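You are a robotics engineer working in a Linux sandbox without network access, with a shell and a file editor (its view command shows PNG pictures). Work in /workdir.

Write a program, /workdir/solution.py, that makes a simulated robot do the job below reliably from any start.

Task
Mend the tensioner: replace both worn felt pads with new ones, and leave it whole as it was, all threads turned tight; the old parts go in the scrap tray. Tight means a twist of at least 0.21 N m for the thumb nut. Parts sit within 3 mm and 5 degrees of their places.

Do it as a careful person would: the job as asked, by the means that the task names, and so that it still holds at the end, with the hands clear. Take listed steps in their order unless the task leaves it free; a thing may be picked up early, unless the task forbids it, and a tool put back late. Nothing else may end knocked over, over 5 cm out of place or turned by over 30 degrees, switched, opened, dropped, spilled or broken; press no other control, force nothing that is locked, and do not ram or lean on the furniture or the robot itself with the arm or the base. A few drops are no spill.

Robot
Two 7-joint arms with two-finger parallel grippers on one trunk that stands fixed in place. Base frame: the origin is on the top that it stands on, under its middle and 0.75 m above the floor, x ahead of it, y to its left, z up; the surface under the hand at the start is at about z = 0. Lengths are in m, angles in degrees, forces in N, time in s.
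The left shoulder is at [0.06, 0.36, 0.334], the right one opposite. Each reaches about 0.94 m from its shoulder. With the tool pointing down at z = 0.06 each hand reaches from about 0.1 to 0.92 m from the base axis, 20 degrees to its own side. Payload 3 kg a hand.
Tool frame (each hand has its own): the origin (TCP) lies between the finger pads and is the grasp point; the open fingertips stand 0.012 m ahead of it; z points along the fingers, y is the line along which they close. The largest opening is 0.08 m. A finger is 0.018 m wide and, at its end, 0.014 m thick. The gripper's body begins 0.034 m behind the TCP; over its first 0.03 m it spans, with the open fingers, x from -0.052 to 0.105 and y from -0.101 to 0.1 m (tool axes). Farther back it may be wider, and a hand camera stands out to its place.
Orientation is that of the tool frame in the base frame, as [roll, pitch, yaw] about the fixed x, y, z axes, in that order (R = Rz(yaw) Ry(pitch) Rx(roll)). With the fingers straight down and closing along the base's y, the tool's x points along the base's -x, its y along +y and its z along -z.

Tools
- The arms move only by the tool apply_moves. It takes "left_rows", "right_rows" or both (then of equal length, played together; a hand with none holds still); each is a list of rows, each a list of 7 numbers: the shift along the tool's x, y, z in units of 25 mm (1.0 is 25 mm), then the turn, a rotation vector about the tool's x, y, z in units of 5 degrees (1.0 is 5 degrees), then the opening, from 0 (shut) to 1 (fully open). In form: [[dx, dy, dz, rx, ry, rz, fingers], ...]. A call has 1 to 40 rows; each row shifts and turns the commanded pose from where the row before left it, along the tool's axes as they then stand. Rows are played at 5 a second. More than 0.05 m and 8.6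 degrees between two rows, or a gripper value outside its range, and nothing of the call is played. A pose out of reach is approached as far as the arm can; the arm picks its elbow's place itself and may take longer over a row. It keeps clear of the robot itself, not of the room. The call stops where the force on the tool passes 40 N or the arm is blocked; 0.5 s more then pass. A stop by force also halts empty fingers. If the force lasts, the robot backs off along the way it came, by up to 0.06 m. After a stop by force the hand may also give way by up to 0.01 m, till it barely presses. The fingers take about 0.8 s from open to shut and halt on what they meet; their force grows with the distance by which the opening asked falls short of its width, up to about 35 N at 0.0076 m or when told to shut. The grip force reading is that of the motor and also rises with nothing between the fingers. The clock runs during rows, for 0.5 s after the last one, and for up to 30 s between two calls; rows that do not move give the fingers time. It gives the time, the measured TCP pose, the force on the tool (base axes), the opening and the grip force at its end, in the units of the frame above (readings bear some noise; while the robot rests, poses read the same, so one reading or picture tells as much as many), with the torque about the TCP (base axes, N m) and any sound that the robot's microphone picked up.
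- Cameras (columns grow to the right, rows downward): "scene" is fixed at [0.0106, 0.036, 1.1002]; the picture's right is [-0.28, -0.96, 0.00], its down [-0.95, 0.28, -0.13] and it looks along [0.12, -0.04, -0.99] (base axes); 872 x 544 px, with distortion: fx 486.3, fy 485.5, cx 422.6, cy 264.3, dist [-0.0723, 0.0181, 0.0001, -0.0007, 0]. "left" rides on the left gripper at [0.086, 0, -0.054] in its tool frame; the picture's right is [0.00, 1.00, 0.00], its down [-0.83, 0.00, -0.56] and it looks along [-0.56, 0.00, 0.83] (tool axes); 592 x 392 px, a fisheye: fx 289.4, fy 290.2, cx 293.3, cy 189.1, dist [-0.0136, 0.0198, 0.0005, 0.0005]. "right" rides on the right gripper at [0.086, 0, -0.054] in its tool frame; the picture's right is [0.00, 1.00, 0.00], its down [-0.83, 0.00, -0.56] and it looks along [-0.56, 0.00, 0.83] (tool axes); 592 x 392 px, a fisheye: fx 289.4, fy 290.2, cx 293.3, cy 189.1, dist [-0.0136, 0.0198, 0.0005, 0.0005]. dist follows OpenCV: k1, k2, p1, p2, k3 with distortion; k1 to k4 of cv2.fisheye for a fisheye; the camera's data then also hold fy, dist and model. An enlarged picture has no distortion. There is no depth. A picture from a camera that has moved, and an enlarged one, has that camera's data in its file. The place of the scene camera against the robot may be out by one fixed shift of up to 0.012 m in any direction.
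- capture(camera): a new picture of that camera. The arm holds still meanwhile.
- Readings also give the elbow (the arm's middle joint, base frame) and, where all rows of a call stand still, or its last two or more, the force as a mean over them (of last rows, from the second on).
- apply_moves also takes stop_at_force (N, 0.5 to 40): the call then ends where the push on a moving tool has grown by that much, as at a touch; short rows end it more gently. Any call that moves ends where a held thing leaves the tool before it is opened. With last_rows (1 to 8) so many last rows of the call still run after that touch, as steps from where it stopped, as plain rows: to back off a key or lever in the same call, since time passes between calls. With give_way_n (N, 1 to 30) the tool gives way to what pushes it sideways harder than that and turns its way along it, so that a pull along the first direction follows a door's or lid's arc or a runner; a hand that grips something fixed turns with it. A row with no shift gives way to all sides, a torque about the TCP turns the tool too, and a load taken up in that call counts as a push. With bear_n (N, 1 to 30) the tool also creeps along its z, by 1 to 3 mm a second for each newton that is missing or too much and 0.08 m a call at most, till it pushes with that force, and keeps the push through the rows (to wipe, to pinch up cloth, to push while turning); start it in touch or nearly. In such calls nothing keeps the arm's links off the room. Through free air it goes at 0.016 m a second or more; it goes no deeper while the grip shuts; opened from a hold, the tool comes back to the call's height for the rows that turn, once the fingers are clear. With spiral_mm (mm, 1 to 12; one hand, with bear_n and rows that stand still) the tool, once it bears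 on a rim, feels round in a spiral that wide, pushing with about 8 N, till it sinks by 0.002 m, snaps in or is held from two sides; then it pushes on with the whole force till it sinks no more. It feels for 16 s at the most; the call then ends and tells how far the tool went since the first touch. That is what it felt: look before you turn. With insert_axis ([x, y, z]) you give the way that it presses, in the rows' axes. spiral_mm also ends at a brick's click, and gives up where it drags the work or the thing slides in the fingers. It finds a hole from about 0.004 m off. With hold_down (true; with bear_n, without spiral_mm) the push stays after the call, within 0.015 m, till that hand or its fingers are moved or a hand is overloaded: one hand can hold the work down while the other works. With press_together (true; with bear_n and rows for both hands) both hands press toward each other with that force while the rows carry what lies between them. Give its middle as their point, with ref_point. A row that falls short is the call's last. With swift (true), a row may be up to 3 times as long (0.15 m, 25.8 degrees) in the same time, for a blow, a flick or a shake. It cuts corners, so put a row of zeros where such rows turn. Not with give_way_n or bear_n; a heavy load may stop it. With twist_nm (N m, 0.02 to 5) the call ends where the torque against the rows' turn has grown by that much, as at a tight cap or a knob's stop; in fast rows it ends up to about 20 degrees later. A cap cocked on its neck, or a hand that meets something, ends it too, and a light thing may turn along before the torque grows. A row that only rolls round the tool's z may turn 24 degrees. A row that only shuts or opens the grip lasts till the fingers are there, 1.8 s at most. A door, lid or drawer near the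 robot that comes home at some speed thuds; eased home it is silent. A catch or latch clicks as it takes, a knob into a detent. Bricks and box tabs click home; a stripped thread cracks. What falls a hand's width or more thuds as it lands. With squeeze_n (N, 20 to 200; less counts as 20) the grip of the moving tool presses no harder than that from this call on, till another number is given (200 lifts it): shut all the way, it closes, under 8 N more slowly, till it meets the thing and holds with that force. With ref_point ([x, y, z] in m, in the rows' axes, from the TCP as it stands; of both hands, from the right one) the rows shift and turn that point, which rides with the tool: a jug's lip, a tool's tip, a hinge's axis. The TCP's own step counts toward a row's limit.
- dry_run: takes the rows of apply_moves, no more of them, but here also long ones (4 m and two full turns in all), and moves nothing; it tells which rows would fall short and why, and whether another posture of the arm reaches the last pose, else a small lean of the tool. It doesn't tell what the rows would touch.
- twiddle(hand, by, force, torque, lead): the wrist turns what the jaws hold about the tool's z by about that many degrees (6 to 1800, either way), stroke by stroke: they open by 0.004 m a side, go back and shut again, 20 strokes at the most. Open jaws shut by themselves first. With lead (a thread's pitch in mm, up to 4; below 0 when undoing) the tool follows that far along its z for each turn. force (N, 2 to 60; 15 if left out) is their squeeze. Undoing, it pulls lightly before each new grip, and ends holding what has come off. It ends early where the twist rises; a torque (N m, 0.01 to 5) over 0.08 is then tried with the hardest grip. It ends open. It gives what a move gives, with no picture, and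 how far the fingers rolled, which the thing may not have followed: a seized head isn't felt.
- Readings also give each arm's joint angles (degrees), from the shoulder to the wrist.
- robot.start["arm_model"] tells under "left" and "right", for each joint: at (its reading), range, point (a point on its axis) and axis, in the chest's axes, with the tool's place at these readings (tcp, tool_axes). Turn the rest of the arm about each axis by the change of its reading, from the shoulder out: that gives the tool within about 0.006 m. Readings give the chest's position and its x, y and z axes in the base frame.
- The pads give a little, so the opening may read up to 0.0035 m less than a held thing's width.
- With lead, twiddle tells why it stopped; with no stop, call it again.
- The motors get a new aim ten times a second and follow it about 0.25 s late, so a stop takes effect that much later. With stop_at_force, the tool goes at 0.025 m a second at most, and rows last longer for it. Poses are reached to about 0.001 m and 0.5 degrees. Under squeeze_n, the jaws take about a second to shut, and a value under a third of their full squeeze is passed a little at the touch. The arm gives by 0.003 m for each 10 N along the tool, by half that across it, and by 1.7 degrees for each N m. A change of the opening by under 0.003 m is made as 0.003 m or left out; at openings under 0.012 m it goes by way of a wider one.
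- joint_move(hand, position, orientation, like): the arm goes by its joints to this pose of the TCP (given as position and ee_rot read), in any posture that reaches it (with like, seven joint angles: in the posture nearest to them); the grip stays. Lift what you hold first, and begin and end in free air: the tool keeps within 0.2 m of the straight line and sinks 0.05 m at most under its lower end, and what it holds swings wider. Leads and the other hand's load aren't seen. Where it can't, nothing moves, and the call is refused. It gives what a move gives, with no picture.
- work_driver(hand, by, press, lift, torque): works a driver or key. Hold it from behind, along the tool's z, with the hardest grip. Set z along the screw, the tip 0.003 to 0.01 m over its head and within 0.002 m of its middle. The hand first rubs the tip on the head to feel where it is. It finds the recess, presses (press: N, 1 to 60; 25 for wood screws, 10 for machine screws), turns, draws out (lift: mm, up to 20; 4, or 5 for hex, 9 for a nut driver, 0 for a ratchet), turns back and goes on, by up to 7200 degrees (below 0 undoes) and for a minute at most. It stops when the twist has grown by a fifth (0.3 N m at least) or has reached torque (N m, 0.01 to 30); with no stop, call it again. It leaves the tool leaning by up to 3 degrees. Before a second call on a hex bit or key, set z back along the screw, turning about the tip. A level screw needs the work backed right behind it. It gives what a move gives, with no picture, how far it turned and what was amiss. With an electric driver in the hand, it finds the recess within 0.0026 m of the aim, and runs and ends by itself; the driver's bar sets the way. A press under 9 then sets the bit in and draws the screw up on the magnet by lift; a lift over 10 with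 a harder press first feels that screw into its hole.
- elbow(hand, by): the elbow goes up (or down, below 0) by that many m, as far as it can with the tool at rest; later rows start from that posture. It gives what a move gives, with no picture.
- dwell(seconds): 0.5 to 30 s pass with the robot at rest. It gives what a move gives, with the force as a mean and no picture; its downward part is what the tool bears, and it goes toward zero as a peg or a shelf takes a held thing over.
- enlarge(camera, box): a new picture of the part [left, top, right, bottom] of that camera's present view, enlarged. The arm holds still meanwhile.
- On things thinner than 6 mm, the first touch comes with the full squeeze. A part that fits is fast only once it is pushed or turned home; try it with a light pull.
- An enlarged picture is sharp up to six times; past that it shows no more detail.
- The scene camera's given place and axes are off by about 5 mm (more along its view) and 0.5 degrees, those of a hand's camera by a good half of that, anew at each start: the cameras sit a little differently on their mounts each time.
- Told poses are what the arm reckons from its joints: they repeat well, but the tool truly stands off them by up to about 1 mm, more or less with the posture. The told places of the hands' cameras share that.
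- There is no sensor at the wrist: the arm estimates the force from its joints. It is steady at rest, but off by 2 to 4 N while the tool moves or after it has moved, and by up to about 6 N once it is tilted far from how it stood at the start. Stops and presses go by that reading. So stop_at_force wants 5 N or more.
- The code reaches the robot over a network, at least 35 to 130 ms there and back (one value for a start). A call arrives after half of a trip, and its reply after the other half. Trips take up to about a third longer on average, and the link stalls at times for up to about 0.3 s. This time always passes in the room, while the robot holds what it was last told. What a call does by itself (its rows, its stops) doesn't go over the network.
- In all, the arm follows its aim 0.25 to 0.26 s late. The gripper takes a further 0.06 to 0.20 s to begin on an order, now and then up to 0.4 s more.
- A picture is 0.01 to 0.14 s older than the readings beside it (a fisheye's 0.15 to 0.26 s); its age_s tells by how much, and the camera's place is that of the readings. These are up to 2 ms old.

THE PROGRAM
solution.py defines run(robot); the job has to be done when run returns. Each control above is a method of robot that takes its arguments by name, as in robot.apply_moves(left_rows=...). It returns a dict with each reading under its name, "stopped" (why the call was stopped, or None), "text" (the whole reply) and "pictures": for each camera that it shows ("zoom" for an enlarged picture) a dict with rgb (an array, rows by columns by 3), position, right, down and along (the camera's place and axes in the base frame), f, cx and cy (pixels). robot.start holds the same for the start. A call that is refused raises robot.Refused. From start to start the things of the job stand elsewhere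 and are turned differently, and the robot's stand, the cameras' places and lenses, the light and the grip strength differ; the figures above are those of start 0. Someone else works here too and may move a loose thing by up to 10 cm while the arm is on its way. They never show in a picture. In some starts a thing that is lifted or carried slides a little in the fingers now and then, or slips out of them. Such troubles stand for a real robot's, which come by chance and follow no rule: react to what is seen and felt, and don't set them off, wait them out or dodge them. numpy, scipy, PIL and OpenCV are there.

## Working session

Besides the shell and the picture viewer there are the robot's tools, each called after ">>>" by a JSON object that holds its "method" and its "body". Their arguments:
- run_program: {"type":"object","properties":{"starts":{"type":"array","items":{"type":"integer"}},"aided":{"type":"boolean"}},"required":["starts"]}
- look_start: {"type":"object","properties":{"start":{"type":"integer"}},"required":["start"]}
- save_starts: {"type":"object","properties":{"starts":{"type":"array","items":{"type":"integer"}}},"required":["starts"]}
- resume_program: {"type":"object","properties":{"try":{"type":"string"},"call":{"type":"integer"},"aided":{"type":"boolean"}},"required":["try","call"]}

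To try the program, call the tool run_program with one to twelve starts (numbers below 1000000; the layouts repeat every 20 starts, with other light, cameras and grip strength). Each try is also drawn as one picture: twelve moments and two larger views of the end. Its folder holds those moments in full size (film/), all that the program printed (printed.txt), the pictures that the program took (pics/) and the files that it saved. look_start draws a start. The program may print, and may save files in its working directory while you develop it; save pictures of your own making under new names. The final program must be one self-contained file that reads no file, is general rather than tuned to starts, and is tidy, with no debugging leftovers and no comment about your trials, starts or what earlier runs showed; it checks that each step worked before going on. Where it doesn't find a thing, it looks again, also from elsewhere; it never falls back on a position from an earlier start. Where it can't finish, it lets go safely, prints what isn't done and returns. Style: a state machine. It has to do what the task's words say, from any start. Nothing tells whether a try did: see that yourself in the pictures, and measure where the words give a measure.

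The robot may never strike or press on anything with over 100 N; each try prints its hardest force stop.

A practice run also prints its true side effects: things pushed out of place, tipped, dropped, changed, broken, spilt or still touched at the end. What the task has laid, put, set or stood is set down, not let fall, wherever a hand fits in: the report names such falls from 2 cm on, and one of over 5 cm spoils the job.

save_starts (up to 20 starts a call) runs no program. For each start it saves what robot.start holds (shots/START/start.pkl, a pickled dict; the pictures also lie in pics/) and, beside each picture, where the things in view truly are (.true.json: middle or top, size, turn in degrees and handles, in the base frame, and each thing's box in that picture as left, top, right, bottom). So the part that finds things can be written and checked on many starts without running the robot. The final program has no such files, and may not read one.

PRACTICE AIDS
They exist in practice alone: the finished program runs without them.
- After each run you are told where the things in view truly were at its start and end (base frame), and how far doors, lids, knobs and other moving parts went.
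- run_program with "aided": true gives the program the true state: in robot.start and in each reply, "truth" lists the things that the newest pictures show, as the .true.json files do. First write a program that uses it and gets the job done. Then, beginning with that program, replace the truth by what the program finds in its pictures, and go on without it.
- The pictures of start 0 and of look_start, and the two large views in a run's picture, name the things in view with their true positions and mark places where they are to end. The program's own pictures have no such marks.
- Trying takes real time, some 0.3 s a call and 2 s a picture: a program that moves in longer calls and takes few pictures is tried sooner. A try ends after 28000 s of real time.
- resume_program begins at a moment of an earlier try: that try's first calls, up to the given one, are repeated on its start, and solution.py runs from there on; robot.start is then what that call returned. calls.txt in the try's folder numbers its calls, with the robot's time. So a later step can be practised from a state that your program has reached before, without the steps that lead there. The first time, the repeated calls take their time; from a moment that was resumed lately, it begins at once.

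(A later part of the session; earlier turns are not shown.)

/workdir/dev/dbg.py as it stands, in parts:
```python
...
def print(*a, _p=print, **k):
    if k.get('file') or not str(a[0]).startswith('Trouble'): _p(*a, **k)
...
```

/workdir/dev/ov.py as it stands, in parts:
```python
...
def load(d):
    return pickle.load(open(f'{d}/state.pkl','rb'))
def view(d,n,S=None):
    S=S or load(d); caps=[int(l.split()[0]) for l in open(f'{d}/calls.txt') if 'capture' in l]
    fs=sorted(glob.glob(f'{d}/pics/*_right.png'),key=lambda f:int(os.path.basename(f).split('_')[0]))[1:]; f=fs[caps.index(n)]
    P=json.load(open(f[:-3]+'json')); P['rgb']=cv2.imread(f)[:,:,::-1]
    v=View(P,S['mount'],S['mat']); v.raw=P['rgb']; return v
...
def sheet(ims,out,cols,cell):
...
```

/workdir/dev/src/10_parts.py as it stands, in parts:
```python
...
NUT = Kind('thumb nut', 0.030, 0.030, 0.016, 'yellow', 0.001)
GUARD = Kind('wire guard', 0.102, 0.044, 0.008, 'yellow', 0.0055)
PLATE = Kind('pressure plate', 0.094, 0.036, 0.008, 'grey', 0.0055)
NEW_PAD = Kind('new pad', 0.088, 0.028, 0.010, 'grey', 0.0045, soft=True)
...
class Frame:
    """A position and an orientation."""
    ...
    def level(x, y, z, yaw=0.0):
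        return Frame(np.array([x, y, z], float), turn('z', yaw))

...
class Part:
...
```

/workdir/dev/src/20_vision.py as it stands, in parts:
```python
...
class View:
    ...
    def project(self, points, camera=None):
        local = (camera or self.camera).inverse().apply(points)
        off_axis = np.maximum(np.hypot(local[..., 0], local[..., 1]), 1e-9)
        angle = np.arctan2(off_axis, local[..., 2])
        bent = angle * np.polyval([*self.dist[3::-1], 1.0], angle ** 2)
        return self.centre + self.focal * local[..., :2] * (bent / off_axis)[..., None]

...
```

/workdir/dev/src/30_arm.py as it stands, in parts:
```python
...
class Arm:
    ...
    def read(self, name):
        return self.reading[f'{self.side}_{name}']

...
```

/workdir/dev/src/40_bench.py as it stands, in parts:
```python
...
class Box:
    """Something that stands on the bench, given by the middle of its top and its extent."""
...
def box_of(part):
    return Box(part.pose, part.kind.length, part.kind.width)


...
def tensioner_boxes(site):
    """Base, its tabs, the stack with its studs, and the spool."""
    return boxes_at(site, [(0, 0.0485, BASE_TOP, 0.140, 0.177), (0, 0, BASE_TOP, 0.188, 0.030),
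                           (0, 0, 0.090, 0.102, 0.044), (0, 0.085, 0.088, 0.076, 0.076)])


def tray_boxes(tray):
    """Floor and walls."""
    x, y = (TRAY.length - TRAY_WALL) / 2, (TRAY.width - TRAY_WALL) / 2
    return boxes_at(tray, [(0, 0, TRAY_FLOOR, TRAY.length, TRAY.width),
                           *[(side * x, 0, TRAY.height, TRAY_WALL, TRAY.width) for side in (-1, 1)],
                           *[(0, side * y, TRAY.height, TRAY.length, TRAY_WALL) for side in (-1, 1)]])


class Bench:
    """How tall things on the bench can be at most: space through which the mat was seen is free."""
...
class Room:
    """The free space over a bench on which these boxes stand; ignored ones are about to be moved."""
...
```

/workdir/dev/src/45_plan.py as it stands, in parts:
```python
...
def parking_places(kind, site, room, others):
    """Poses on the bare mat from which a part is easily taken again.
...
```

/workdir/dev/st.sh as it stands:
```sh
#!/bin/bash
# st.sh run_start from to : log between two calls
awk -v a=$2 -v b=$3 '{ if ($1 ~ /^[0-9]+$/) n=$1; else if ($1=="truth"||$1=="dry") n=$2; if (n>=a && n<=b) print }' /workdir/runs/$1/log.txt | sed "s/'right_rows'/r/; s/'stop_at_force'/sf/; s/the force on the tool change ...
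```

```bash
cd /workdir; dev/st.sh 024_start306 99 112 zzz 260; echo; dev/st.sh 024_start302 54 66 zzz 260;  echo; dev/st.sh 024_start303 54 66 zzz 260; echo; dev/st.sh 024_start317 115 128 zzz 200
```

```text
   99 t226.1 {r: 12} [287.2,211.9,88.8] [-179.9,-0.1,-160.1] F [-2.7,1.1,-1.1] Mz 0.0 op 0.0284 37.1  
   100 t228.3 {r: 8} [286.9,212.2,88.8] [180.0,-0.2,20.2] F [-4.9,0.0,1.6] Mz -0.03 op 0.0284 36.6  
   101 t229.7 {r: 4,sf: 8} [287.2,211.5,96.0] [-180.0,-0.2,19.9] F [-2.2,0.5,-2.8] Mz -0.05 op 0.0284 36.5  
   102 t230.7 {r: 2,sf: 15} [286.9,211.2,104.8] [-180.0,-0.3,19.9] F [-0.9,-0.2,-1.8] Mz 0.01 op 0.0284 37.1  
   103 t231.4 {r: 1} [287.1,211.0,119.5] [179.9,-0.2,19.9] F [-2.0,-0.9,-1.4] Mz 0.05 op 0.0284 37.2  
STATE set_aside call 103 t231 held thumb nut ['worn','worn','pressure','wire'] ['off','off'] [-1,-1] loose [('thumb nut',[285.0,27.0]),('new pad',[384.0,369.0]),('new pad',[162.0,221.0])] dry 3 cpu3
   104 t232.2 {r: 1} [286.8,211.3,119.5] [-180.0,-0.2,19.9] F [-2.2,-0.9,-1.3] Mz 0.05 op 0.0284 36.7  
   truth 105 felt[383,369,5]/-66.0/0 felt[163,220,5]/10.0/0 pres[287,180,52]/-90.0/0 wire[287,180,60]/-90.0/0 thum[287,211,110]/-84.0/1 thum[285,28,8]/165.0/0 worn[287,180,33]/-90.0/0 worn[287,180,43]/-90.0/0 scra[307,-110,4]/-90.0/0 scra[307,-110,14]/-90.0/0
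  see 105 thumb nut (285.6 210.9 117.6|-0.1 0.5 19.9) sup 0.85 r1.40 b0.57 g233 groove1.01
  hold True thumb nut (-1.2 -0.0 -0.9|-0.1 0.7 -0.0)
   107 t233.7 {r: 14} [267.6,172.0,119.4] [180.0,-0.3,-9.0] F [-0.9,0.7,-0.6] Mz 0.02 op 0.0 28.6  the held thing left the tool; the commanded pose is now the 
TROUBLE set_aside 107 stopped in row 4 (right hand): the held thing left the tool; the commanded pose is now the measured one
STATE recover call 107 t234 held thumb nut ['worn','worn','pressure','wire'] ['off','off'] [-1,-1] loose [('thumb nut',[285.0,27.0]),('new pad',[384.0,369.0]),('new pad',[162.0,221.0])] dry 4 cpu4
   108 t234.4 {r: 1} [267.7,172.0,119.4] [179.9,-0.3,-9.0] F [-1.1,1.4,0.5] Mz 0.06 op 0.0 28.9  
   109 t235.6 {r: 1} [267.7,172.0,119.3] [179.9,-0.3,-9.0] F [-1.0,1.4,0.3] Mz 0.08 op 0.04 0.0  
   110 t236.4 {r: 1,sf: 15} [267.7,172.0,119.3] [179.9,-0.3,-9.0] F [-0.9,1.6,0.3] Mz 0.06 op 0.04 0.1  
   111 t237.2 {r: 1} [267.8,171.8,120.7] [179.9,-0.3,-9.0] F [-1.8,1.1,0.4] Mz -0.02 op 0.04 0.1  
STATE decide call 111 t237 held None ['worn','worn','pressure','wire'] ['off','off'] [-1,-1] loose [('thumb nut',[285.0,27.0]),('new pad',[384.0,369.0]),('new pad',[162.0,221.0])] dry 4 cpu4
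STATE lift_off call 111 t237 held None ['worn','worn','pressure','wire'] ['off','off'] [-1,-1] loose [('thumb nut',[285.0,27.0]),('new pad',[384.0,369.0]),('new pad',[162.0,221.0])] dry 4 cpu4

   54 t121.3 {r: 5,sf: 8} [287.0,48.3,98.0] [179.9,-0.1,20.4] F [5.0,-1.0,-2.2] Mz -0.01 op 0.0285 43.7  
   55 t122.2 {r: 2,sf: 15} [286.3,47.7,105.2] [179.9,0.1,20.1] F [-1.7,-0.3,-1.6] Mz -0.02 op 0.0285 43.9  
   56 t123.0 {r: 1} [286.2,47.5,119.9] [179.9,0.1,20.0] F [0.3,-0.8,-1.6] Mz -0.05 op 0.0285 43.9  
STATE set_aside call 56 t123 held thumb nut ['worn','worn','pressure','wire'] ['off','to undo'] [-1,13] loose [('new pad',[188.0,250.0]),('new pad',[383.0,241.0])] dry 1 cpu3
   57 t123.8 {r: 1} [286.0,47.9,119.8] [179.9,0.1,20.1] F [0.1,-0.8,-1.5] Mz -0.04 op 0.0285 44.2  
   truth 58 felt[188,248,5]/-31.0/0 felt[382,240,5]/130.0/0 pres[287,80,52]/-90.0/0 wire[287,80,60]/-90.0/0 thum[287,112,72]/-90.0/0 thum[285,47,110]/-83.0/0 worn[287,80,33]/-90.0/0 worn[287,80,43]/-90.0/0 scra[307,-210,4]/-90.0/0 scra[307,-210,14]/-90.0/0
  see 58 thumb nut (284.2 47.4 118.6|-0.0 0.7 20.1) sup 0.83 r1.60 b0.52 g195 groove1.03
  hold True thumb nut (-1.9 0.2 -0.2|0.1 0.6 0.0)
   60 t129.3 {r: 26} [197.5,88.0,120.1] [180.0,-0.4,-171.5] F [-1.4,-0.6,-0.5] Mz -0.06 op 0.0 30.0 : the held thing left the tool; the commanded pose is now th ['heard: thud']
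TROUBLE set_aside 60 stopped in row 25 (right hand): the held thing left the tool; the commanded pose is now the measured one
STATE recover call 60 t129 held thumb nut ['worn','worn','pressure','wire'] ['off','to undo'] [-1,13] loose [('new pad',[188.0,250.0]),('new pad',[383.0,241.0])] dry 2 cpu3
   61 t130.1 {r: 1} [197.5,88.0,120.1] [180.0,-0.4,-171.4] F [-1.5,-0.2,-0.3] Mz -0.1 op 0.0 30.3  
   62 t131.2 {r: 1} [197.5,88.0,120.0] [180.0,-0.4,-171.4] F [-1.4,-0.1,-0.2] Mz -0.1 op 0.04 0.0  
   63 t132.0 {r: 1,sf: 15} [197.5,88.0,120.0] [180.0,-0.4,-171.4] F [-1.4,-0.1,-0.3] Mz -0.09 op 0.04 0.1  
   64 t132.8 {r: 1} [197.5,88.0,120.0] [180.0,-0.4,-171.4] F [-1.4,-0.2,-0.3] Mz -0.09 op 0.04 0.0  
STATE decide call 64 t133 held None ['worn','worn','pressure','wire'] ['off','to undo'] [-1,13] loose [('new pad',[188.0,250.0]),('new pad',[383.0,241.0])] dry 2 cpu3
STATE undo_nut call 64 t133 held None ['worn','worn','pressure','wire'] ['off','to undo'] [-1,13] loose [('new pad',[188.0,250.0]),('new pad',[383.0,241.0])] dry 2 cpu3
   66 t134.0 {r: 3} [287.3,111.2,119.5] [-179.7,-0.2,-160.0] F [0.5,0.6,-0.3] Mz 0.07 op 0.04 0.1  

   54 t124.1 {r: 5,sf: 8} [286.8,-52.1,97.6] [-180.0,-0.1,20.0] F [1.3,-0.5,-0.5] Mz -0.28 op 0.0285 44.2  
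   55 t125.1 {r: 2,sf: 15} [286.6,-52.1,104.8] [-180.0,-0.1,20.0] F [0.7,-1.1,-0.6] Mz -0.17 op 0.0285 45.4  
   56 t125.8 {r: 1} [286.9,-52.2,119.9] [-180.0,0.0,20.0] F [0.8,-1.5,-0.7] Mz -0.19 op 0.0285 45.2  
STATE set_aside call 56 t126 held thumb nut ['worn','worn','pressure','wire'] ['off','to undo'] [-1,13] loose [('new pad',[402.0,155.0]),('new pad',[116.0,169.0])] dry 1 cpu3
   57 t126.6 {r: 1} [286.7,-51.9,119.9] [-180.0,-0.1,20.0] F [0.8,-1.3,-0.6] Mz -0.18 op 0.0285 44.8  
   truth 58 felt[119,167,5]/-85.0/0 felt[403,153,5]/-73.0/0 pres[287,-20,52]/-90.0/0 wire[287,-20,60]/-90.0/0 thum[287,12,72]/-90.0/0 thum[286,-52,110]/-84.0/0 worn[287,-20,33]/-90.0/0 worn[287,-20,43]/-90.0/0 scra[307,-310,4]/-90.0/0 scra[307,-310,14]/-90.0/0
  see 58 thumb nut (284.3 -52.7 118.1|0.0 1.5 20.0) sup 0.88 r1.24 b0.62 g257 groove1.00
  hold False thumb nut (0.0 0.0 0.0|0.0 0.0 0.0)
   60 t130.5 {r: 25} [227.5,-47.9,120.5] [-179.9,0.2,-109.4] F [2.0,1.4,0.0] Mz -0.17 op 0.0 31.3 : the held thing left the tool; the commanded pose is now th ['heard: thud']
TROUBLE set_aside 60 stopped in row 17 (right hand): the held thing left the tool; the commanded pose is now the measured one
STATE recover call 60 t130 held thumb nut ['worn','worn','pressure','wire'] ['off','to undo'] [-1,13] loose [('new pad',[402.0,155.0]),('new pad',[116.0,169.0])] dry 2 cpu3
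   61 t131.3 {r: 1} [227.4,-47.9,120.4] [-179.9,0.2,-109.4] F [1.9,1.7,-0.1] Mz -0.14 op 0.0 31.0  
   62 t132.4 {r: 1} [227.5,-47.9,120.4] [-179.9,0.2,-109.4] F [1.9,1.6,-0.1] Mz -0.15 op 0.04 0.1  
   63 t133.2 {r: 1,sf: 15} [227.4,-47.9,120.4] [-179.9,0.2,-109.4] F [1.8,1.6,-0.1] Mz -0.15 op 0.04 0.1  
   64 t134.0 {r: 1} [227.5,-47.9,120.4] [-179.9,0.2,-109.4] F [1.9,1.6,-0.1] Mz -0.14 op 0.04 0.0  
STATE decide call 64 t134 held None ['worn','worn','pressure','wire'] ['off','to undo'] [-1,13] loose [('new pad',[402.0,155.0]),('new pad',[116.0,169.0])] dry 2 cpu3
STATE undo_nut call 64 t134 held None ['worn','worn','pressure','wire'] ['off','to undo'] [-1,13] loose [('new pad',[402.0,155.0]),('new pad',[116.0,169.0])] dry 2 cpu3
   66 t136.0 {r: 7} [285.5,12.2,119.8] [180.0,0.3,-160.0] F [0.9,-0.7,0.5] Mz -0.3 op 0.04 0.1  

   115 t249.8 {r: 1} [286.7,80.1,119.3] [-179.8,-0.2,-90.2] F [-1.2,-0.5,2.1] Mz -0.07 op 0.0605 0.1  
   truth 116 felt[170,250,5]/20.0/0 felt[300,326,5]/-28.0/0 pres[287,80,52]/-90.0/0 wire[287,80,60]/-90.0/0 thum[284,-77,8]/165.0/0 thum[192,90,8]/75.0/0 worn[287,80,33]/-90.0/0 worn[287,80,43]/-90.0/
  see 116 wire guard (287.4 80.0 64.1|0.0 0.0 -90.0) sup 1.00 r1.68 b0.27 g110 groove1.05
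   117 t250.8 {r: 1} [286.4,80.3,104.5] [-179.8,-0.2,-90.2] F [-0.6,-0.1,2.7] Mz -0.06 op 0.0605 0.2  
   118 t251.6 {r: 1} [287.9,80.4,104.8] [-179.9,0.3,-90.2] F [-1.5,-0.3,1.7] Mz 0.18 op 0.0605 0.1  
   119 t254.7 {r: 12,sf: 8} [287.2,80.5,69.5] [-179.9,0.3,-90.2] F [-0.7,-0.4,2.8] Mz -0.01 op 0.0605 0.0  
   120 t256.2 {r: 1} [287.3,80.4,69.5] [-179.8,0.3,-90.2] F [-0.7,-0.5,2.7] Mz 0.0 op 0.0428 45.4  
   121 t257.8 {r: 10,sf: 15} [287.2,80.7,90.6] [-179.8,0.3,-90.2] F [-1.1,0.0,-0.2] Mz -0.08 op 0.0328 0.1  the held thing left the tool; the commanded pose is now the 
TROUBLE lift_off 121 stopped in row 6 (right hand): the held thing left the tool; the commanded pose is now the measured one
STATE recover call 121 t258 held wire guard ['worn','worn','pressure'] ['off','off'] [-1,-1] loose [('thumb nut',[284.0,-77.0]),('thumb nut',[191.0,91.0]),('new pad',[170.0,251.0]),('new pad',[300.0,3
   122 t258.6 {r: 1} [287.2,80.6,90.6] [-179.9,0.3,-90.2] F [-1.2,-0.1,-0.4] Mz -0.04 op 0.0 34.8  
   123 t259.8 {r: 1} [287.2,80.6,90.5] [-179.9,0.3,-90.2] F [-1.1,-0.1,-0.4] Mz -0.03 op 0.04 0.0  
   124 t261.1 {r: 3,sf: 15} [286.9,80.6,104.9] [-179.8,0.4,-90.2] F [-1.0,-0.6,0.3] Mz -0.06 op 0.04 0.1  
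   125 t261.9 {r: 1} [287.5,80.0,119.7] [-179.8,0.3,-90.2] F [-1.3,-0.7,0.5] Mz -0.02 op 0.04 0.1  
STATE sound_stack call 125 t262 held None ['worn','worn','pressure'] ['off','off'] [-1,-1] loose [('thumb nut',[284.0,-77.0]),('thumb nut',[191.0,91.0]),('new pad',[170.0,251.0]),('new pad',[300.0,328
   127 t263.3 {r: 1} [287.3,80.2,119.6] [-179.9,0.3,-90.2] F [-1.3,-0.7,0.4] Mz -0.03 op 0.0 34.8  
   128 t267.3 {r: 18,sf: 8} [287.8,79.6,75.8] [-179.9,0.3,-90.2] F [-1.7,-0.4,3.1] Mz -0.01 op 0.0 35.1 : TOUCH
```

```bash
cd /workdir; rm -f /tmp/m.png; grep -n "truth" runs/024_start306/log.txt | sed -n '9,13p' | cut -c1-40; grep -n "truth" runs/024_start303/log.txt | sed -n '8,14p' | cut -c1-40; python dev/ov.py /tmp/m.png 2 700 runs/024_start306 114:raw 66:raw runs/024_start301 333:thumb 341:thumb
```

```text
132:   truth 105 felt[383,369,5]/-66.0/0
146:   truth 115 felt[383,369,5]/-66.0/0
157:   truth 123 felt[383,369,5]/-66.0/0
166:   truth 131 felt[383,369,5]/-66.0/0
172:   truth 135 felt[383,369,5]/-66.0/0
132:   truth 105 felt[119,167,5]/-85.0/0
142:   truth 114 felt[119,167,5]/-85.0/0
148:   truth 118 felt[119,167,5]/-85.0/0
158:   truth 125 felt[119,167,5]/-85.0/0
167:   truth 133 felt[119,167,5]/-85.0/0
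173:   truth 137 felt[119,167,5]/-85.0/0
184:   truth 145 felt[119,167,5]/-85.0/0Traceback (most recent call last):
  File "/workdir/dev/ov.py", line 38, in <module>
    n,_,k=a.partition(':'); n=int(n); v=view(d,n,S)
                                        ~~~~^^^^^^^
  File "/workdir/dev/ov.py", line 11, in view
    fs=sorted(glob.glob(f'{d}/pics/*_right.png'),key=lambda f:int(os.path.basename(f).split('_')[0]))[1:]; f=fs[caps.index(n)]
                                                                                                                ~~~~~~~~~~^^^
ValueError: 114 is not in list
```

```bash
cd /workdir; rm -f /tmp/m.png; python dev/ov.py /tmp/m.png 2 700 runs/024_start306 115:raw 135:raw runs/024_start301 333:thumb 341:thumb runs/024_start303 114:raw 125:raw; ls /tmp/m.png
```

```text
/tmp/m.png
```

View /tmp/m.png

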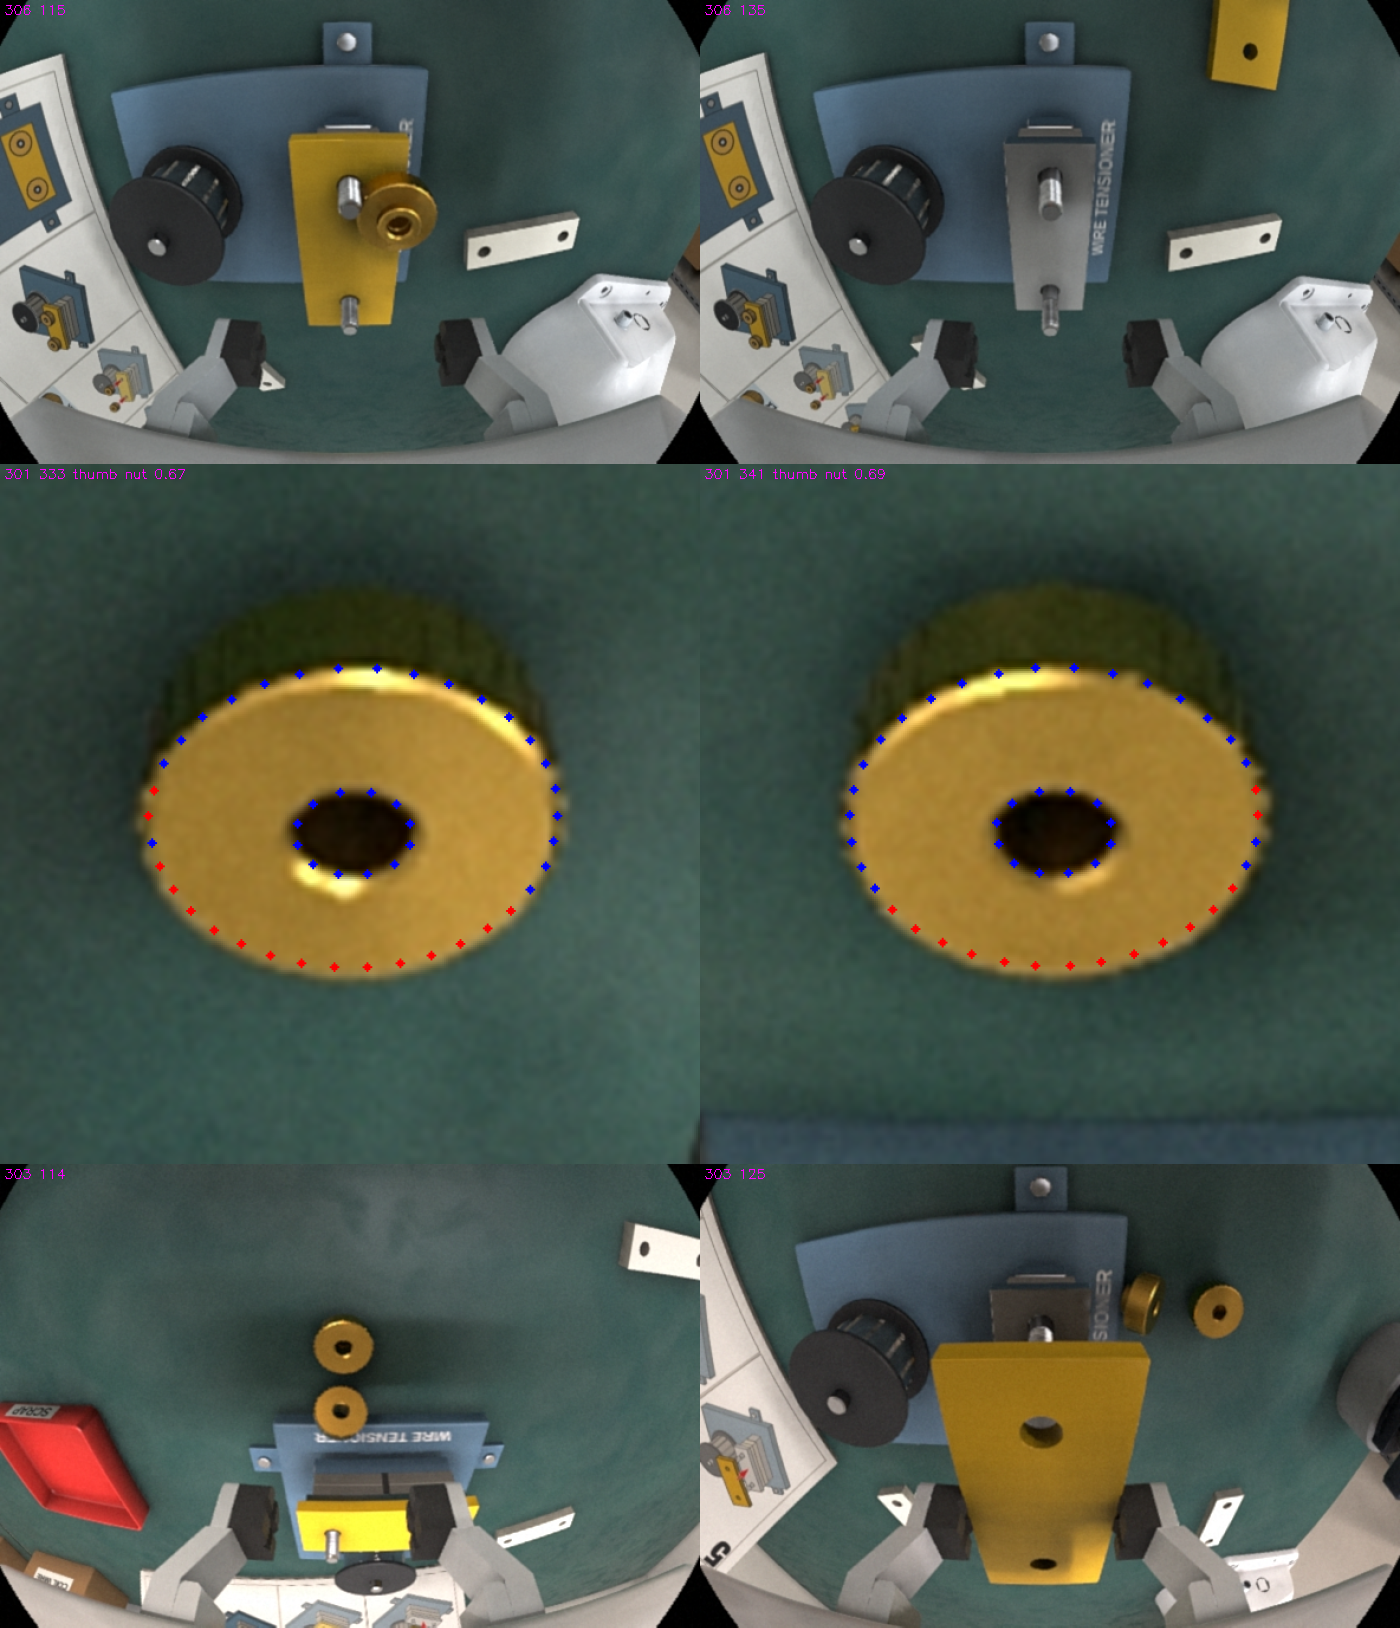

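```bash
cd /workdir; rm -f /tmp/m.png; grep "truth 115" runs/024_start306/log.txt; grep "truth 125" runs/024_start303/log.txt; cat > /tmp/z.py <<'E'
import sys; sys.argv=['x']; exec(open('/workdir/dev/ov.py').read().split("if __name__")[0])
ims=[]
for d,n,p in [('306',115,(.270,.164,.075)),('303',125,(.238,-.048,.014)),('303',114,(.238,-.048,.014)),('303',137,(.238,-.048,.014)),('303',133,(.238,-.048,.014)),('306',123,(.270,.164,.13))]:
    v=view('/workdir/runs/024_start'+d,n); c=v.project(np.array(p)); c=c.round().astype(int); h=55
    im=cv2.copyMakeBorder(v.raw[:,:,::-1],h,h,h,h,0)[c[1]:c[1]+2*h,c[0]:c[0]+2*h]
    ims.append((cv2.resize(im,None,fx=4,fy=4,interpolation=cv2.INTER_CUBIC),f'{d} {n}'))
sheet(ims,'/tmp/m.png',3,440)
E
python /tmp/z.py; ls /tmp/m.png; ls start0/pics shots | head -30
```

```text
   truth 115 felt[383,369,5]/-66.0/0 felt[163,220,5]/10.0/0 pres[287,180,52]/-90.0/0 wire[287,180,60]/-90.0/0 thum[269,156,72]/83.0/180 thum[285,28,8]/165.0/0 worn[287,180,33]/-90.0/0 worn[287,180,43]/-90.0/0 scra[307,-110,4]/-90.0/0 scra[307,-110,14]/-90.0/0
   truth 125 felt[119,167,5]/-85.0/0 felt[403,153,5]/-73.0/0 pres[287,-20,52]/-90.0/0 wire[287,-20,110]/-90.0/0 thum[193,-45,8]/75.0/0 thum[238,-48,14]/142.0/56 worn[287,-20,33]/-90.0/0 worn[287,-20,43]/-90.0/0 scra[307,-310,4]/-90.0/0 scra[307,-310,14]/-90.0/0
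/tmp/m.png
shots:
0
1
10
11
12
13
14
15
16
17
18
19
2
3
4
5
6
7
8
9

start0/pics:
000_left.json
000_left.png
000_right.json
000_right.png
000_scene.json
000_scene.png
```

View /tmp/m.png

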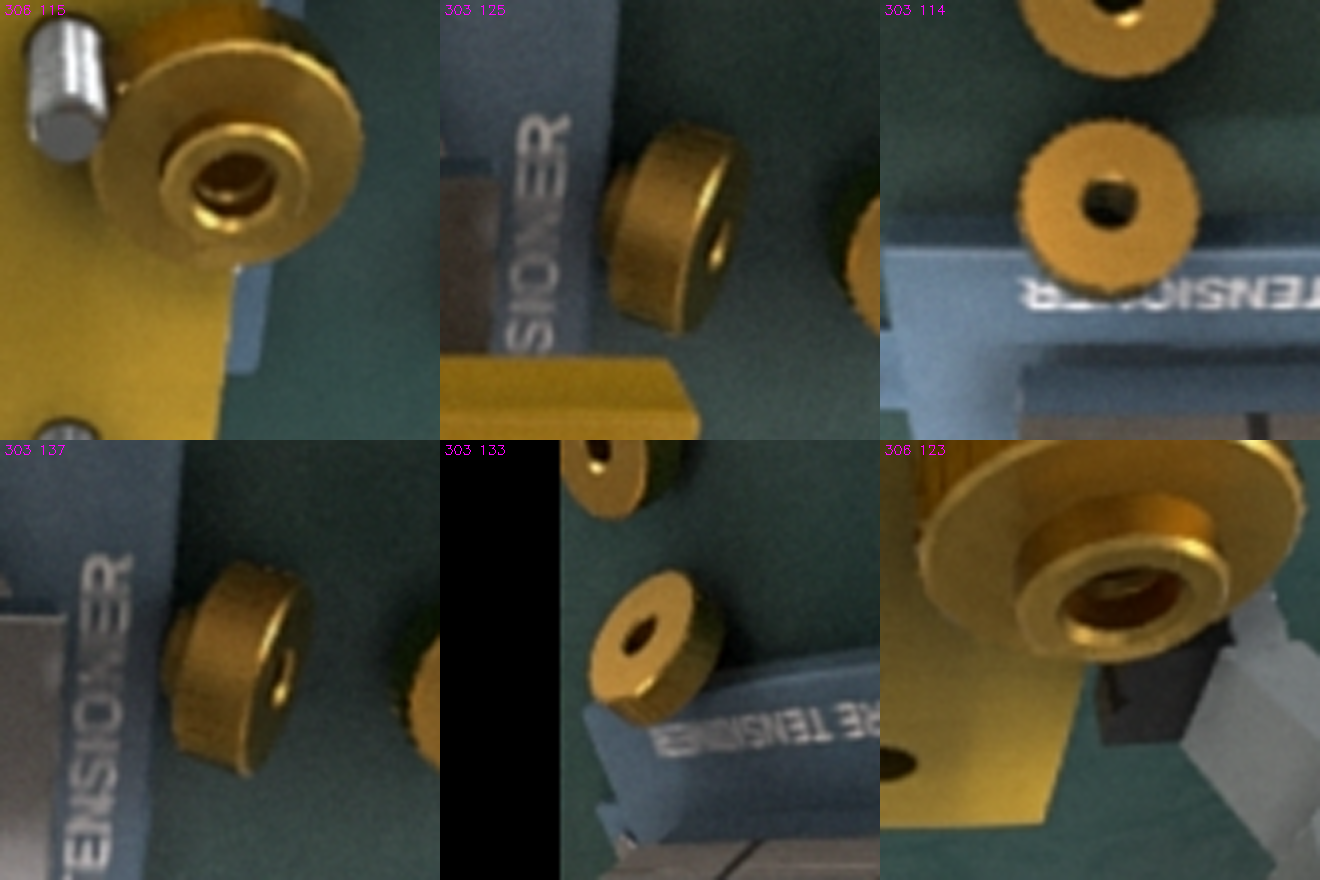

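```bash
cd /workdir; dev/st.sh 024_start302 236 262 zzz 230 | cut -c1-230; echo; dev/st.sh 024_start300 246 262 zzz 200
```

```text
   236 t390.4 {r: 2} [382.8,240.1,49.9] [-180.0,0.0,159.5] F [0.3,-0.7,0.2] Mz 0.04 op 0.0585 0.1  
   237 t391.1 {r: 1} [382.5,239.9,49.6] [-180.0,0.0,159.5] F [0.7,-0.8,0.6] Mz 0.03 op 0.0585 0.0  
   truth 238 felt[287,80,33]/-90.0/0 felt[382,240,5]/130.0/0 pres[121,120,4]/-90.0/0 wire[181,-30,4]/-90.0/0 thum[270,-77,8]/165.0/0 thum[205,86,8]/96.0/0 worn[284,-211,9]/-90.0/0 worn[331,-209,9]/-90.0/0 scra[307,-210,4]/-90.0/0
  see 238 new pad (381.5 240.5 10.0|0.0 0.0 -50.3) sup 0.92 r1.38 b0.94 g145 groove0.94
   239 t392.0 {r: 1} [381.4,240.2,49.5] [-180.0,0.0,159.5] F [1.1,-1.6,0.4] Mz 0.02 op 0.0585 0.0  
   240 t395.0 {r: 12,sf: 8} [381.4,240.6,14.6] [-180.0,0.0,159.5] F [1.1,-1.0,-1.5] Mz 0.0 op 0.0585 0.1  
   241 t396.1 {r: 1} [381.4,240.5,14.6] [-180.0,0.0,159.5] F [1.2,-1.0,-1.3] Mz -0.02 op 0.0313 4.5  
   242 t396.9 {r: 1} [381.4,240.5,14.5] [-180.0,0.0,159.5] F [1.1,-1.1,-1.5] Mz -0.02 op 0.0248 9.8  the held thing left the tool; the commanded pose is now the 
   243 t397.6 {r: 1} [381.4,240.5,14.6] [-180.0,0.0,159.5] F [1.1,-1.1,-1.4] Mz -0.02 op 0.0248 10.7  
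   244 t398.6 {r: 1} [381.4,240.5,14.5] [-180.0,0.0,159.5] F [1.0,-1.1,-1.4] Mz -0.01 op 0.0318 0.0  
   245 t399.5 {r: 1} [381.4,240.5,14.5] [-180.0,0.0,159.5] F [1.1,-1.0,-1.3] Mz -0.02 op 0.0266 3.7  
   246 t400.3 {r: 1} [381.4,240.5,14.5] [-180.0,0.0,159.5] F [1.1,-1.1,-1.4] Mz -0.02 op 0.0266 3.8  
   247 t401.8 {r: 5,sf: 15} [381.9,240.7,34.2] [-180.0,0.0,159.5] F [0.8,-1.4,-2.5] Mz -0.06 op 0.0266 3.6  
   248 t403.4 {r: 5} [380.9,240.1,119.5] [-180.0,0.0,159.5] F [0.5,-0.3,-1.0] Mz 0.11 op 0.0266 4.0  
STATE decide call 248 t403 held new pad ['new'] ['off','off'] [-1,-1] loose [('pressure plate',[120.0,120.0]),('wire guard',[180.0,-29.0]),('thumb nut',[278.0,245.0])] dry 18 cpu7
STATE fit_part call 248 t403 held new pad ['new'] ['off','off'] [-1,-1] loose [('pressure plate',[120.0,120.0]),('wire guard',[180.0,-29.0]),('thumb nut',[278.0,245.0])] dry 18 cpu7
   250 t406.9 {r: 14} [287.2,80.0,120.1] [179.9,-0.1,-90.4] F [0.4,-0.6,0.1] Mz 0.03 op 0.0266 4.0  
   251 t407.7 {r: 1} [286.7,80.2,107.1] [179.9,-0.1,-90.6] F [0.4,-0.3,1.1] Mz 0.08 op 0.0266 4.3  
   252 t408.4 {r: 1} [286.9,79.7,107.2] [179.8,-0.1,-90.6] F [0.3,-0.5,0.7] Mz 0.04 op 0.0266 3.6  
   truth 253 felt[287,80,33]/-90.0/0 felt[287,83,98]/-94.0/0 pres[121,120,4]/-90.0/0 wire[181,-30,4]/-90.0/0 thum[270,-77,8]/165.0/0 thum[205,86,8]/96.0/0 worn[284,-211,9]/-90.0/0 worn[331,-209,9]/-90.0/0 scra[307,-210,4]/-90.0/0 
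  see 253 new pad (287.1 87.1 99.1|-0.2 4.0 -90.7) sup 0.31 r1.37 b0.95 g110 groove0.92
  hold False new pad (0.0 -0.0 0.0|0.0 0.0 0.0)
   254 t409.3 {r: 1,sf: 15} [286.9,79.7,107.2] [179.8,-0.1,-90.6] F [0.4,-0.5,0.7] Mz 0.04 op 0.0266 4.0  
   255 t410.1 {r: 1} [286.6,79.5,120.1] [179.8,-0.1,-90.6] F [0.8,-1.0,1.4] Mz 0.13 op 0.0266 3.8  
STATE set_aside call 255 t410 held new pad ['new'] ['off','off'] [-1,-1] loose [('pressure plate',[120.0,120.0]),('wire guard',[180.0,-29.0]),('thumb nut',[278.0,245.0])] dry 19 cpu7
   256 t410.9 {r: 1} [286.6,79.6,120.1] [179.8,-0.1,-90.6] F [0.8,-1.0,1.5] Mz 0.12 op 0.0266 3.2  
   truth 257 felt[287,80,33]/-90.0/0 felt[287,83,111]/-94.0/0 pres[121,120,4]/-90.0/0 wire[181,-30,4]/-90.0/0 thum[270,-77,8]/165.0/0 thum[205,86,8]/96.0/0 worn[284,-211,9]/-90.0/0 worn[331,-209,9]/-90.0/0 scra[307,-210,4]/-90.0/0
  see 257 new pad (286.7 86.5 111.3|-0.2 4.4 -90.7) sup 0.29 r1.37 b0.96 g114 groove0.94
  hold False new pad (0.0 -0.0 0.0|0.0 0.0 0.0)
TROUBLE set_aside 257 there is no room for the hand
STATE recover call 257 t411 held new pad ['new'] ['off','off'] [-1,-1] loose [('pressure plate',[120.0,120.0]),('wire guard',[180.0,-29.0]),('thumb nut',[278.0,245.0])] dry 19 cpu7
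   258 t412.0 {r: 1} [286.6,79.6,120.1] [179.8,-0.1,-90.6] F [0.8,-1.1,1.6] Mz 0.14 op 0.0266 4.0  
   259 t412.7 {r: 1,sf: 15} [286.6,79.6,120.1] [179.8,-0.1,-90.6] F [0.8,-1.1,1.5] Mz 0.12 op 0.0266 3.9  
   260 t413.5 {r: 1} [286.6,79.6,120.1] [179.8,-0.1,-90.6] F [0.8,-1.1,1.5] Mz 0.13 op 0.0266 4.0  
STATE set_aside call 260 t414 held new pad ['new'] ['off','off'] [-1,-1] loose [('pressure plate',[120.0,120.0]),('wire guard',[180.0,-29.0]),('thumb nut',[278.0,245.0])] dry 19 cpu7
   261 t414.2 {r: 1} [286.6,79.6,120.1] [179.8,-0.1,-90.6] F [0.8,-1.0,1.5] Mz 0.13 op 0.0266 3.7  
   truth 262 felt[287,80,33]/-90.0/0 felt[287,83,111]/-93.0/0 pres[121,120,4]/-90.0/0 wire[181,-30,4]/-90.0/0 thum[270,-77,8]/165.0/0 thum[205,86,8]/96.0/0 worn[284,-211,9]/-90.0/0 worn[331,-209,9]/-90.0/0 scra[307,-210,4]/-90.0/0
  see 262 new pad (286.7 86.7 111.2|-0.2 4.6 -90.7) sup 0.28 r1.37 b0.95 g116 groove0.93
  hold False new pad (0.0 -0.0 0.0|0.0 0.0 0.0)
TROUBLE set_aside 262 there is no room for the hand
STATE recover call 262 t414 held new pad ['new'] ['off','off'] [-1,-1] loose [('pressure plate',[120.0,120.0]),('wire guard',[180.0,-29.0]),('thumb nut',[278.0,245.0])] dry 19 cpu8

   246 t390.4 {r: 1} [27.4,215.7,15.7] [180.0,10.1,-115.0] F [0.5,0.2,-0.7] Mz -0.06 op 0.026 0.1  
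   247 t391.4 {r: 1} [27.4,215.7,15.6] [180.0,10.1,-115.0] F [0.5,0.2,-0.5] Mz -0.06 op 0.0322 0.0  
   248 t392.3 {r: 1} [27.4,215.7,15.6] [180.0,10.1,-115.0] F [0.7,0.4,-0.7] Mz -0.06 op 0.026 0.0  
   249 t393.1 {r: 1} [27.5,215.7,15.6] [180.0,10.1,-115.0] F [0.4,0.5,-0.4] Mz -0.06 op 0.026 0.0  
   250 t394.0 {r: 1} [27.5,215.7,15.5] [180.0,10.1,-115.0] F [0.5,0.4,-0.6] Mz -0.06 op 0.0301 0.0  
   251 t394.8 {r: 1} [27.5,215.7,15.5] [180.0,10.1,-115.0] F [0.6,0.2,-0.8] Mz -0.05 op 0.026 0.1  
   252 t395.6 {r: 1} [27.5,215.7,15.5] [180.0,10.1,-115.0] F [0.3,0.2,-0.7] Mz -0.05 op 0.026 0.0  
   253 t396.5 {r: 1} [27.5,215.7,15.4] [180.0,10.1,-115.0] F [0.6,0.2,-0.5] Mz -0.05 op 0.0332 0.0  
   254 t397.5 {r: 1} [27.5,215.7,15.4] [180.0,10.1,-115.0] F [0.4,0.1,-0.9] Mz -0.05 op 0.026 0.1  
   255 t398.2 {r: 1} [27.5,215.7,15.4] [180.0,10.1,-115.0] F [0.5,0.1,-0.7] Mz -0.05 op 0.026 0.0  
TROUBLE fetch 255 the fingers did not shut on the new pad
STATE recover call 255 t398 held None ['new'] ['off','off'] [-1,-1] loose [('pressure plate',[120.0,105.0]),('wire guard',[180.0,-30.0]),('thumb nut',[270.0,-77.0]),('thumb nut',[193.0,120.0]),('new p
   256 t399.0 {r: 1} [27.5,215.7,15.4] [180.0,10.1,-115.0] F [0.4,0.2,-0.4] Mz -0.04 op 0.026 0.1  
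   257 t400.0 {r: 1} [27.5,215.7,15.3] [180.0,10.1,-115.0] F [0.6,0.2,-0.8] Mz -0.05 op 0.04 0.1  
   258 t401.5 {r: 5,sf: 15} [27.2,215.4,40.5] [180.0,10.1,-115.1] F [0.9,-0.7,-0.4] Mz -0.25 op 0.04 0.1  
   259 t403.4 {r: 6} [27.8,216.1,119.7] [180.0,10.1,-115.0] F [0.3,1.2,-2.8] Mz -0.11 op 0.04 0.1  
STATE decide call 259 t403 held None ['new'] ['off','off'] [-1,-1] loose [('pressure plate',[120.0,105.0]),('wire guard',[180.0,-30.0]),('thumb nut',[270.0,-77.0]),('thumb nut',[193.0,120.0]),('new pa
STATE fetch call 259 t403 held None ['new'] ['off','off'] [-1,-1] loose [('pressure plate',[120.0,105.0]),('wire guard',[180.0,-30.0]),('thumb nut',[270.0,-77.0]),('thumb nut',[193.0,120.0]),('new pad
   dry 260 (row 2: the arm would meet the robot's body; short by 0.028 m and 0.0 degrees; no clear po
   dry 261 (row 9: the arm would meet the robot's body; short by 0.028 m and 0.0 degrees; no clear po
   dry 262 (row 3: the arm would meet the other arm; short by 0.02 m and 0.0 degrees; no clear postur
```

```bash
cd /workdir; rm -f /tmp/m.png; dev/st.sh 024_start300 205 246 zzz 170 | grep -v "^   [0-9]* t" | cut -c1-170 | tail -32; python dev/ov.py /tmp/m.png 3 520 runs/024_start300 map 238:raw runs/024_start302 map 2>&1 | tail -3
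```

```text
STATE decide call 208 t357 held new pad [] ['off','off'] [-1,-1] loose [('pressure plate',[120.0,105.0]),('wire guard',[180.0,-30.0]),('thumb nut',[270.0,-77.0]),('thumb 
STATE fit_part call 208 t357 held new pad [] ['off','off'] [-1,-1] loose [('pressure plate',[120.0,105.0]),('wire guard',[180.0,-30.0]),('thumb nut',[270.0,-77.0]),('thum
   truth 213 felt[59,227,5]/-160.0/0 felt[287,80,98]/-90.0/0 pres[120,105,4]/-90.0/0 wire[180,-30,4]/-90.0/0 thum[269,-76,8]/167.0/0 thum[193,120,8]/77.0/0 worn[284,-211,
  see 213 new pad (287.6 80.2 102.7|0.2 0.2 -90.2) sup 0.92 r1.38 b0.94 g104 groove0.90
  hold True new pad (-0.0 0.1 -0.5|-0.0 0.3 -0.1)
   truth 220 felt[59,227,5]/-160.0/0 felt[287,79,33]/-90.0/0 pres[120,105,4]/-90.0/0 wire[180,-30,4]/-90.0/0 thum[269,-76,8]/167.0/0 thum[193,120,8]/77.0/0 worn[284,-211,
  see 220 new pad (287.8 78.8 38.5|0.0 0.0 -90.2) sup 1.00 r1.38 b0.93 g148 groove0.52
STATE decide call 220 t374 held None ['new'] ['off','off'] [-1,-1] loose [('pressure plate',[120.0,105.0]),('wire guard',[180.0,-30.0]),('thumb nut',[270.0,-77.0]),('thum
STATE fetch call 220 t374 held None ['new'] ['off','off'] [-1,-1] loose [('pressure plate',[120.0,105.0]),('wire guard',[180.0,-30.0]),('thumb nut',[270.0,-77.0]),('thumb
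   dry 221 (row 3: the arm would meet the robot's body; short by 0.011 m and 1.0 degrees; no clear po
   dry 222 (row 4: the arm would meet the robot's body; short by 0.011 m and 1.0 degrees; no clear po
   dry 223 (row 11: the arm would meet the robot's body; short by 0.03 m and 0.0 degrees; no clear po
   dry 224 (row 12: the arm would meet the robot's body; short by 0.03 m and 0.0 degrees; no clear po
   dry 225 (row 4: the arm would meet the robot's body; short by 0.072 m and 6.0 degrees; no clear po
   dry 226 (row 5: the arm would meet the robot's body; short by 0.07 m and 2.0 degrees; no clear pos
   dry 227 (row 11: the arm would meet the robot's body; short by 0.034 m and 0.0 degrees; no clear p
   dry 228 (row 12: the arm would meet the robot's body; short by 0.034 m and 0.0 degrees; no clear p
   dry 229 (row 3: the arm would meet the robot's body; short by 0.033 m and 4.0 degrees; no clear po
   dry 230 (row 4: the arm would meet the robot's body; short by 0.023 m and 2.0 degrees; no clear po
   dry 231 (row 11: the arm would meet the robot's body; short by 0.012 m and 0.0 degrees; no clear p
   dry 232 (row 12: the arm would meet the robot's body; short by 0.012 m and 0.0 degrees; no clear p
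   dry 233 (row 3: the arm would meet the robot's body; short by 0.012 m and 1.0 degrees; another pos
   dry 234 (row 4: the arm would meet the robot's body; short by 0.011 m and 0.0 degrees; another pos
   truth 238 felt[59,227,5]/-160.0/0 felt[287,79,33]/-90.0/0 pres[120,105,4]/-90.0/0 wire[180,-30,4]/-90.0/0 thum[269,-76,8]/167.0/0 thum[193,120,8]/77.0/0 worn[284,-211,
  see 238 new pad (59.9 227.3 10.0|0.0 0.0 -160.2) sup 1.00 r1.35 b0.95 g191 groove1.00
   truth 241 felt[59,227,5]/-160.0/0 felt[287,79,33]/-90.0/0 pres[120,105,4]/-90.0/0 wire[180,-30,4]/-90.0/0 thum[269,-76,8]/167.0/0 thum[193,120,8]/77.0/0 worn[284,-211,
  see 241 new pad (59.9 227.4 10.0|0.0 0.0 -160.1) sup 0.96 r1.36 b0.94 g175 groove1.03
```

View /workdir/start0/pics/000_scene.png

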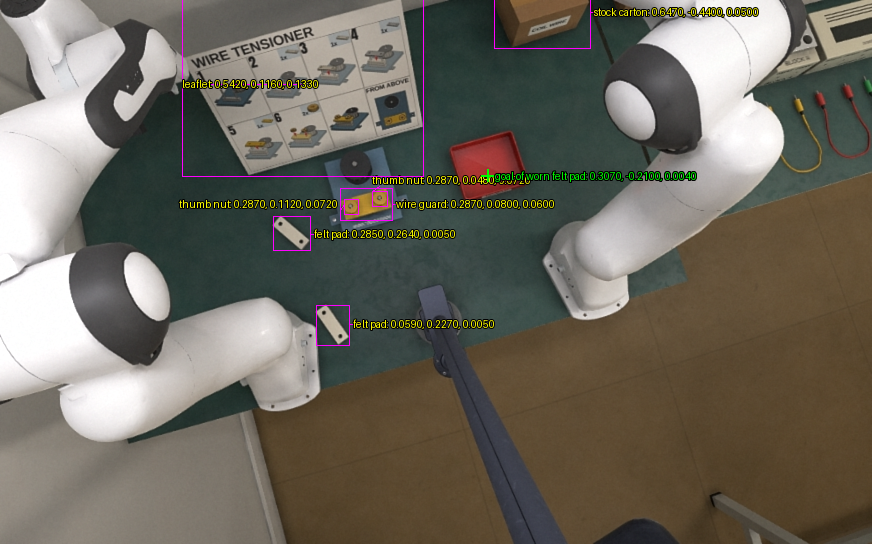

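```bash
cd /workdir; ls /tmp/m.png && python - <<'E'
import cv2
im=cv2.imread('/tmp/m.png'); print(im.shape)
E
```

```text
/tmp/m.png
(361, 1560, 3)
```

View /tmp/m.png

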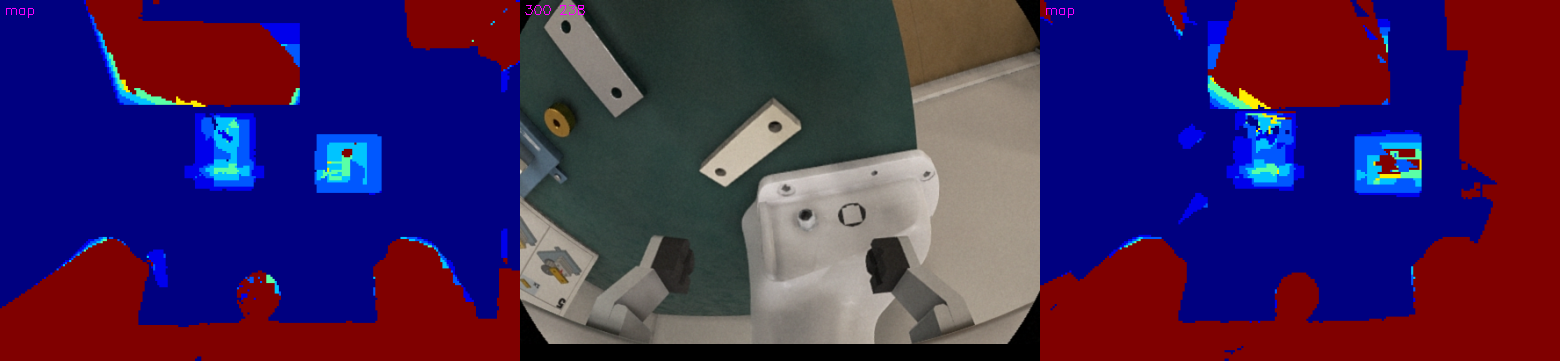

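```bash
cd /workdir; cat > /tmp/t.py <<'E'
import sys; exec(open('/workdir/dev/ov.py').read().split("if __name__")[0])
S=load('/workdir/runs/024_start302'); b=Bench(); b.heights=S['heights']
site=Frame.level(.287,.08,.064,-90); tray=Frame.level(.307,-.21,.028,-90)
loose=[Part(PLATE,Frame.level(.12,.12,.008,-90)),Part(GUARD,Frame.level(.18,-.029,.008,-90)),Part(NUT,Frame.level(.278,.245,.016,-90))]
room=Room(b,tensioner_boxes(site)+tray_boxes(tray)+[box_of(p) for p in loose]+[Box(Frame.level(.2,.08,.03,0),.03,.03)])
L=list(parking_places(NEW_PAD,site,room,loose)); print(len(L),[(p.p.round(3).tolist(),p.yaw) for p in L[:5]])
E
python /tmp/t.py; grep -n "thumb nut" runs/024_start302/log.txt | grep "see" | sed -n 3,12p | cut -c1-140
```

```text
0 []
143:  see 111 thumb nut (193.7 90.1 117.9|0.1 5.6 -179.8) sup 0.48 r1.68 b0.47 g87 groove0.97
152:  see 119 thumb nut (269.0 -77.8 16.0|0.0 0.0 -90.0) sup 0.65 r1.70 b0.45 g89 groove0.93
153:  see 119 thumb nut (278.5 244.7 16.0|0.0 0.0 -90.0) sup 0.58 r1.63 b0.42 g127 groove1.05
154:  see 119 thumb nut (317.8 242.7 16.0|0.0 0.0 -90.0) sup 0.40 r1.63 b0.41 g125 groove1.04
155:  see 119 thumb nut (278.3 156.8 16.0|0.0 0.0 -90.0) sup 0.24 r1.66 b0.33 g130 groove1.01
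```

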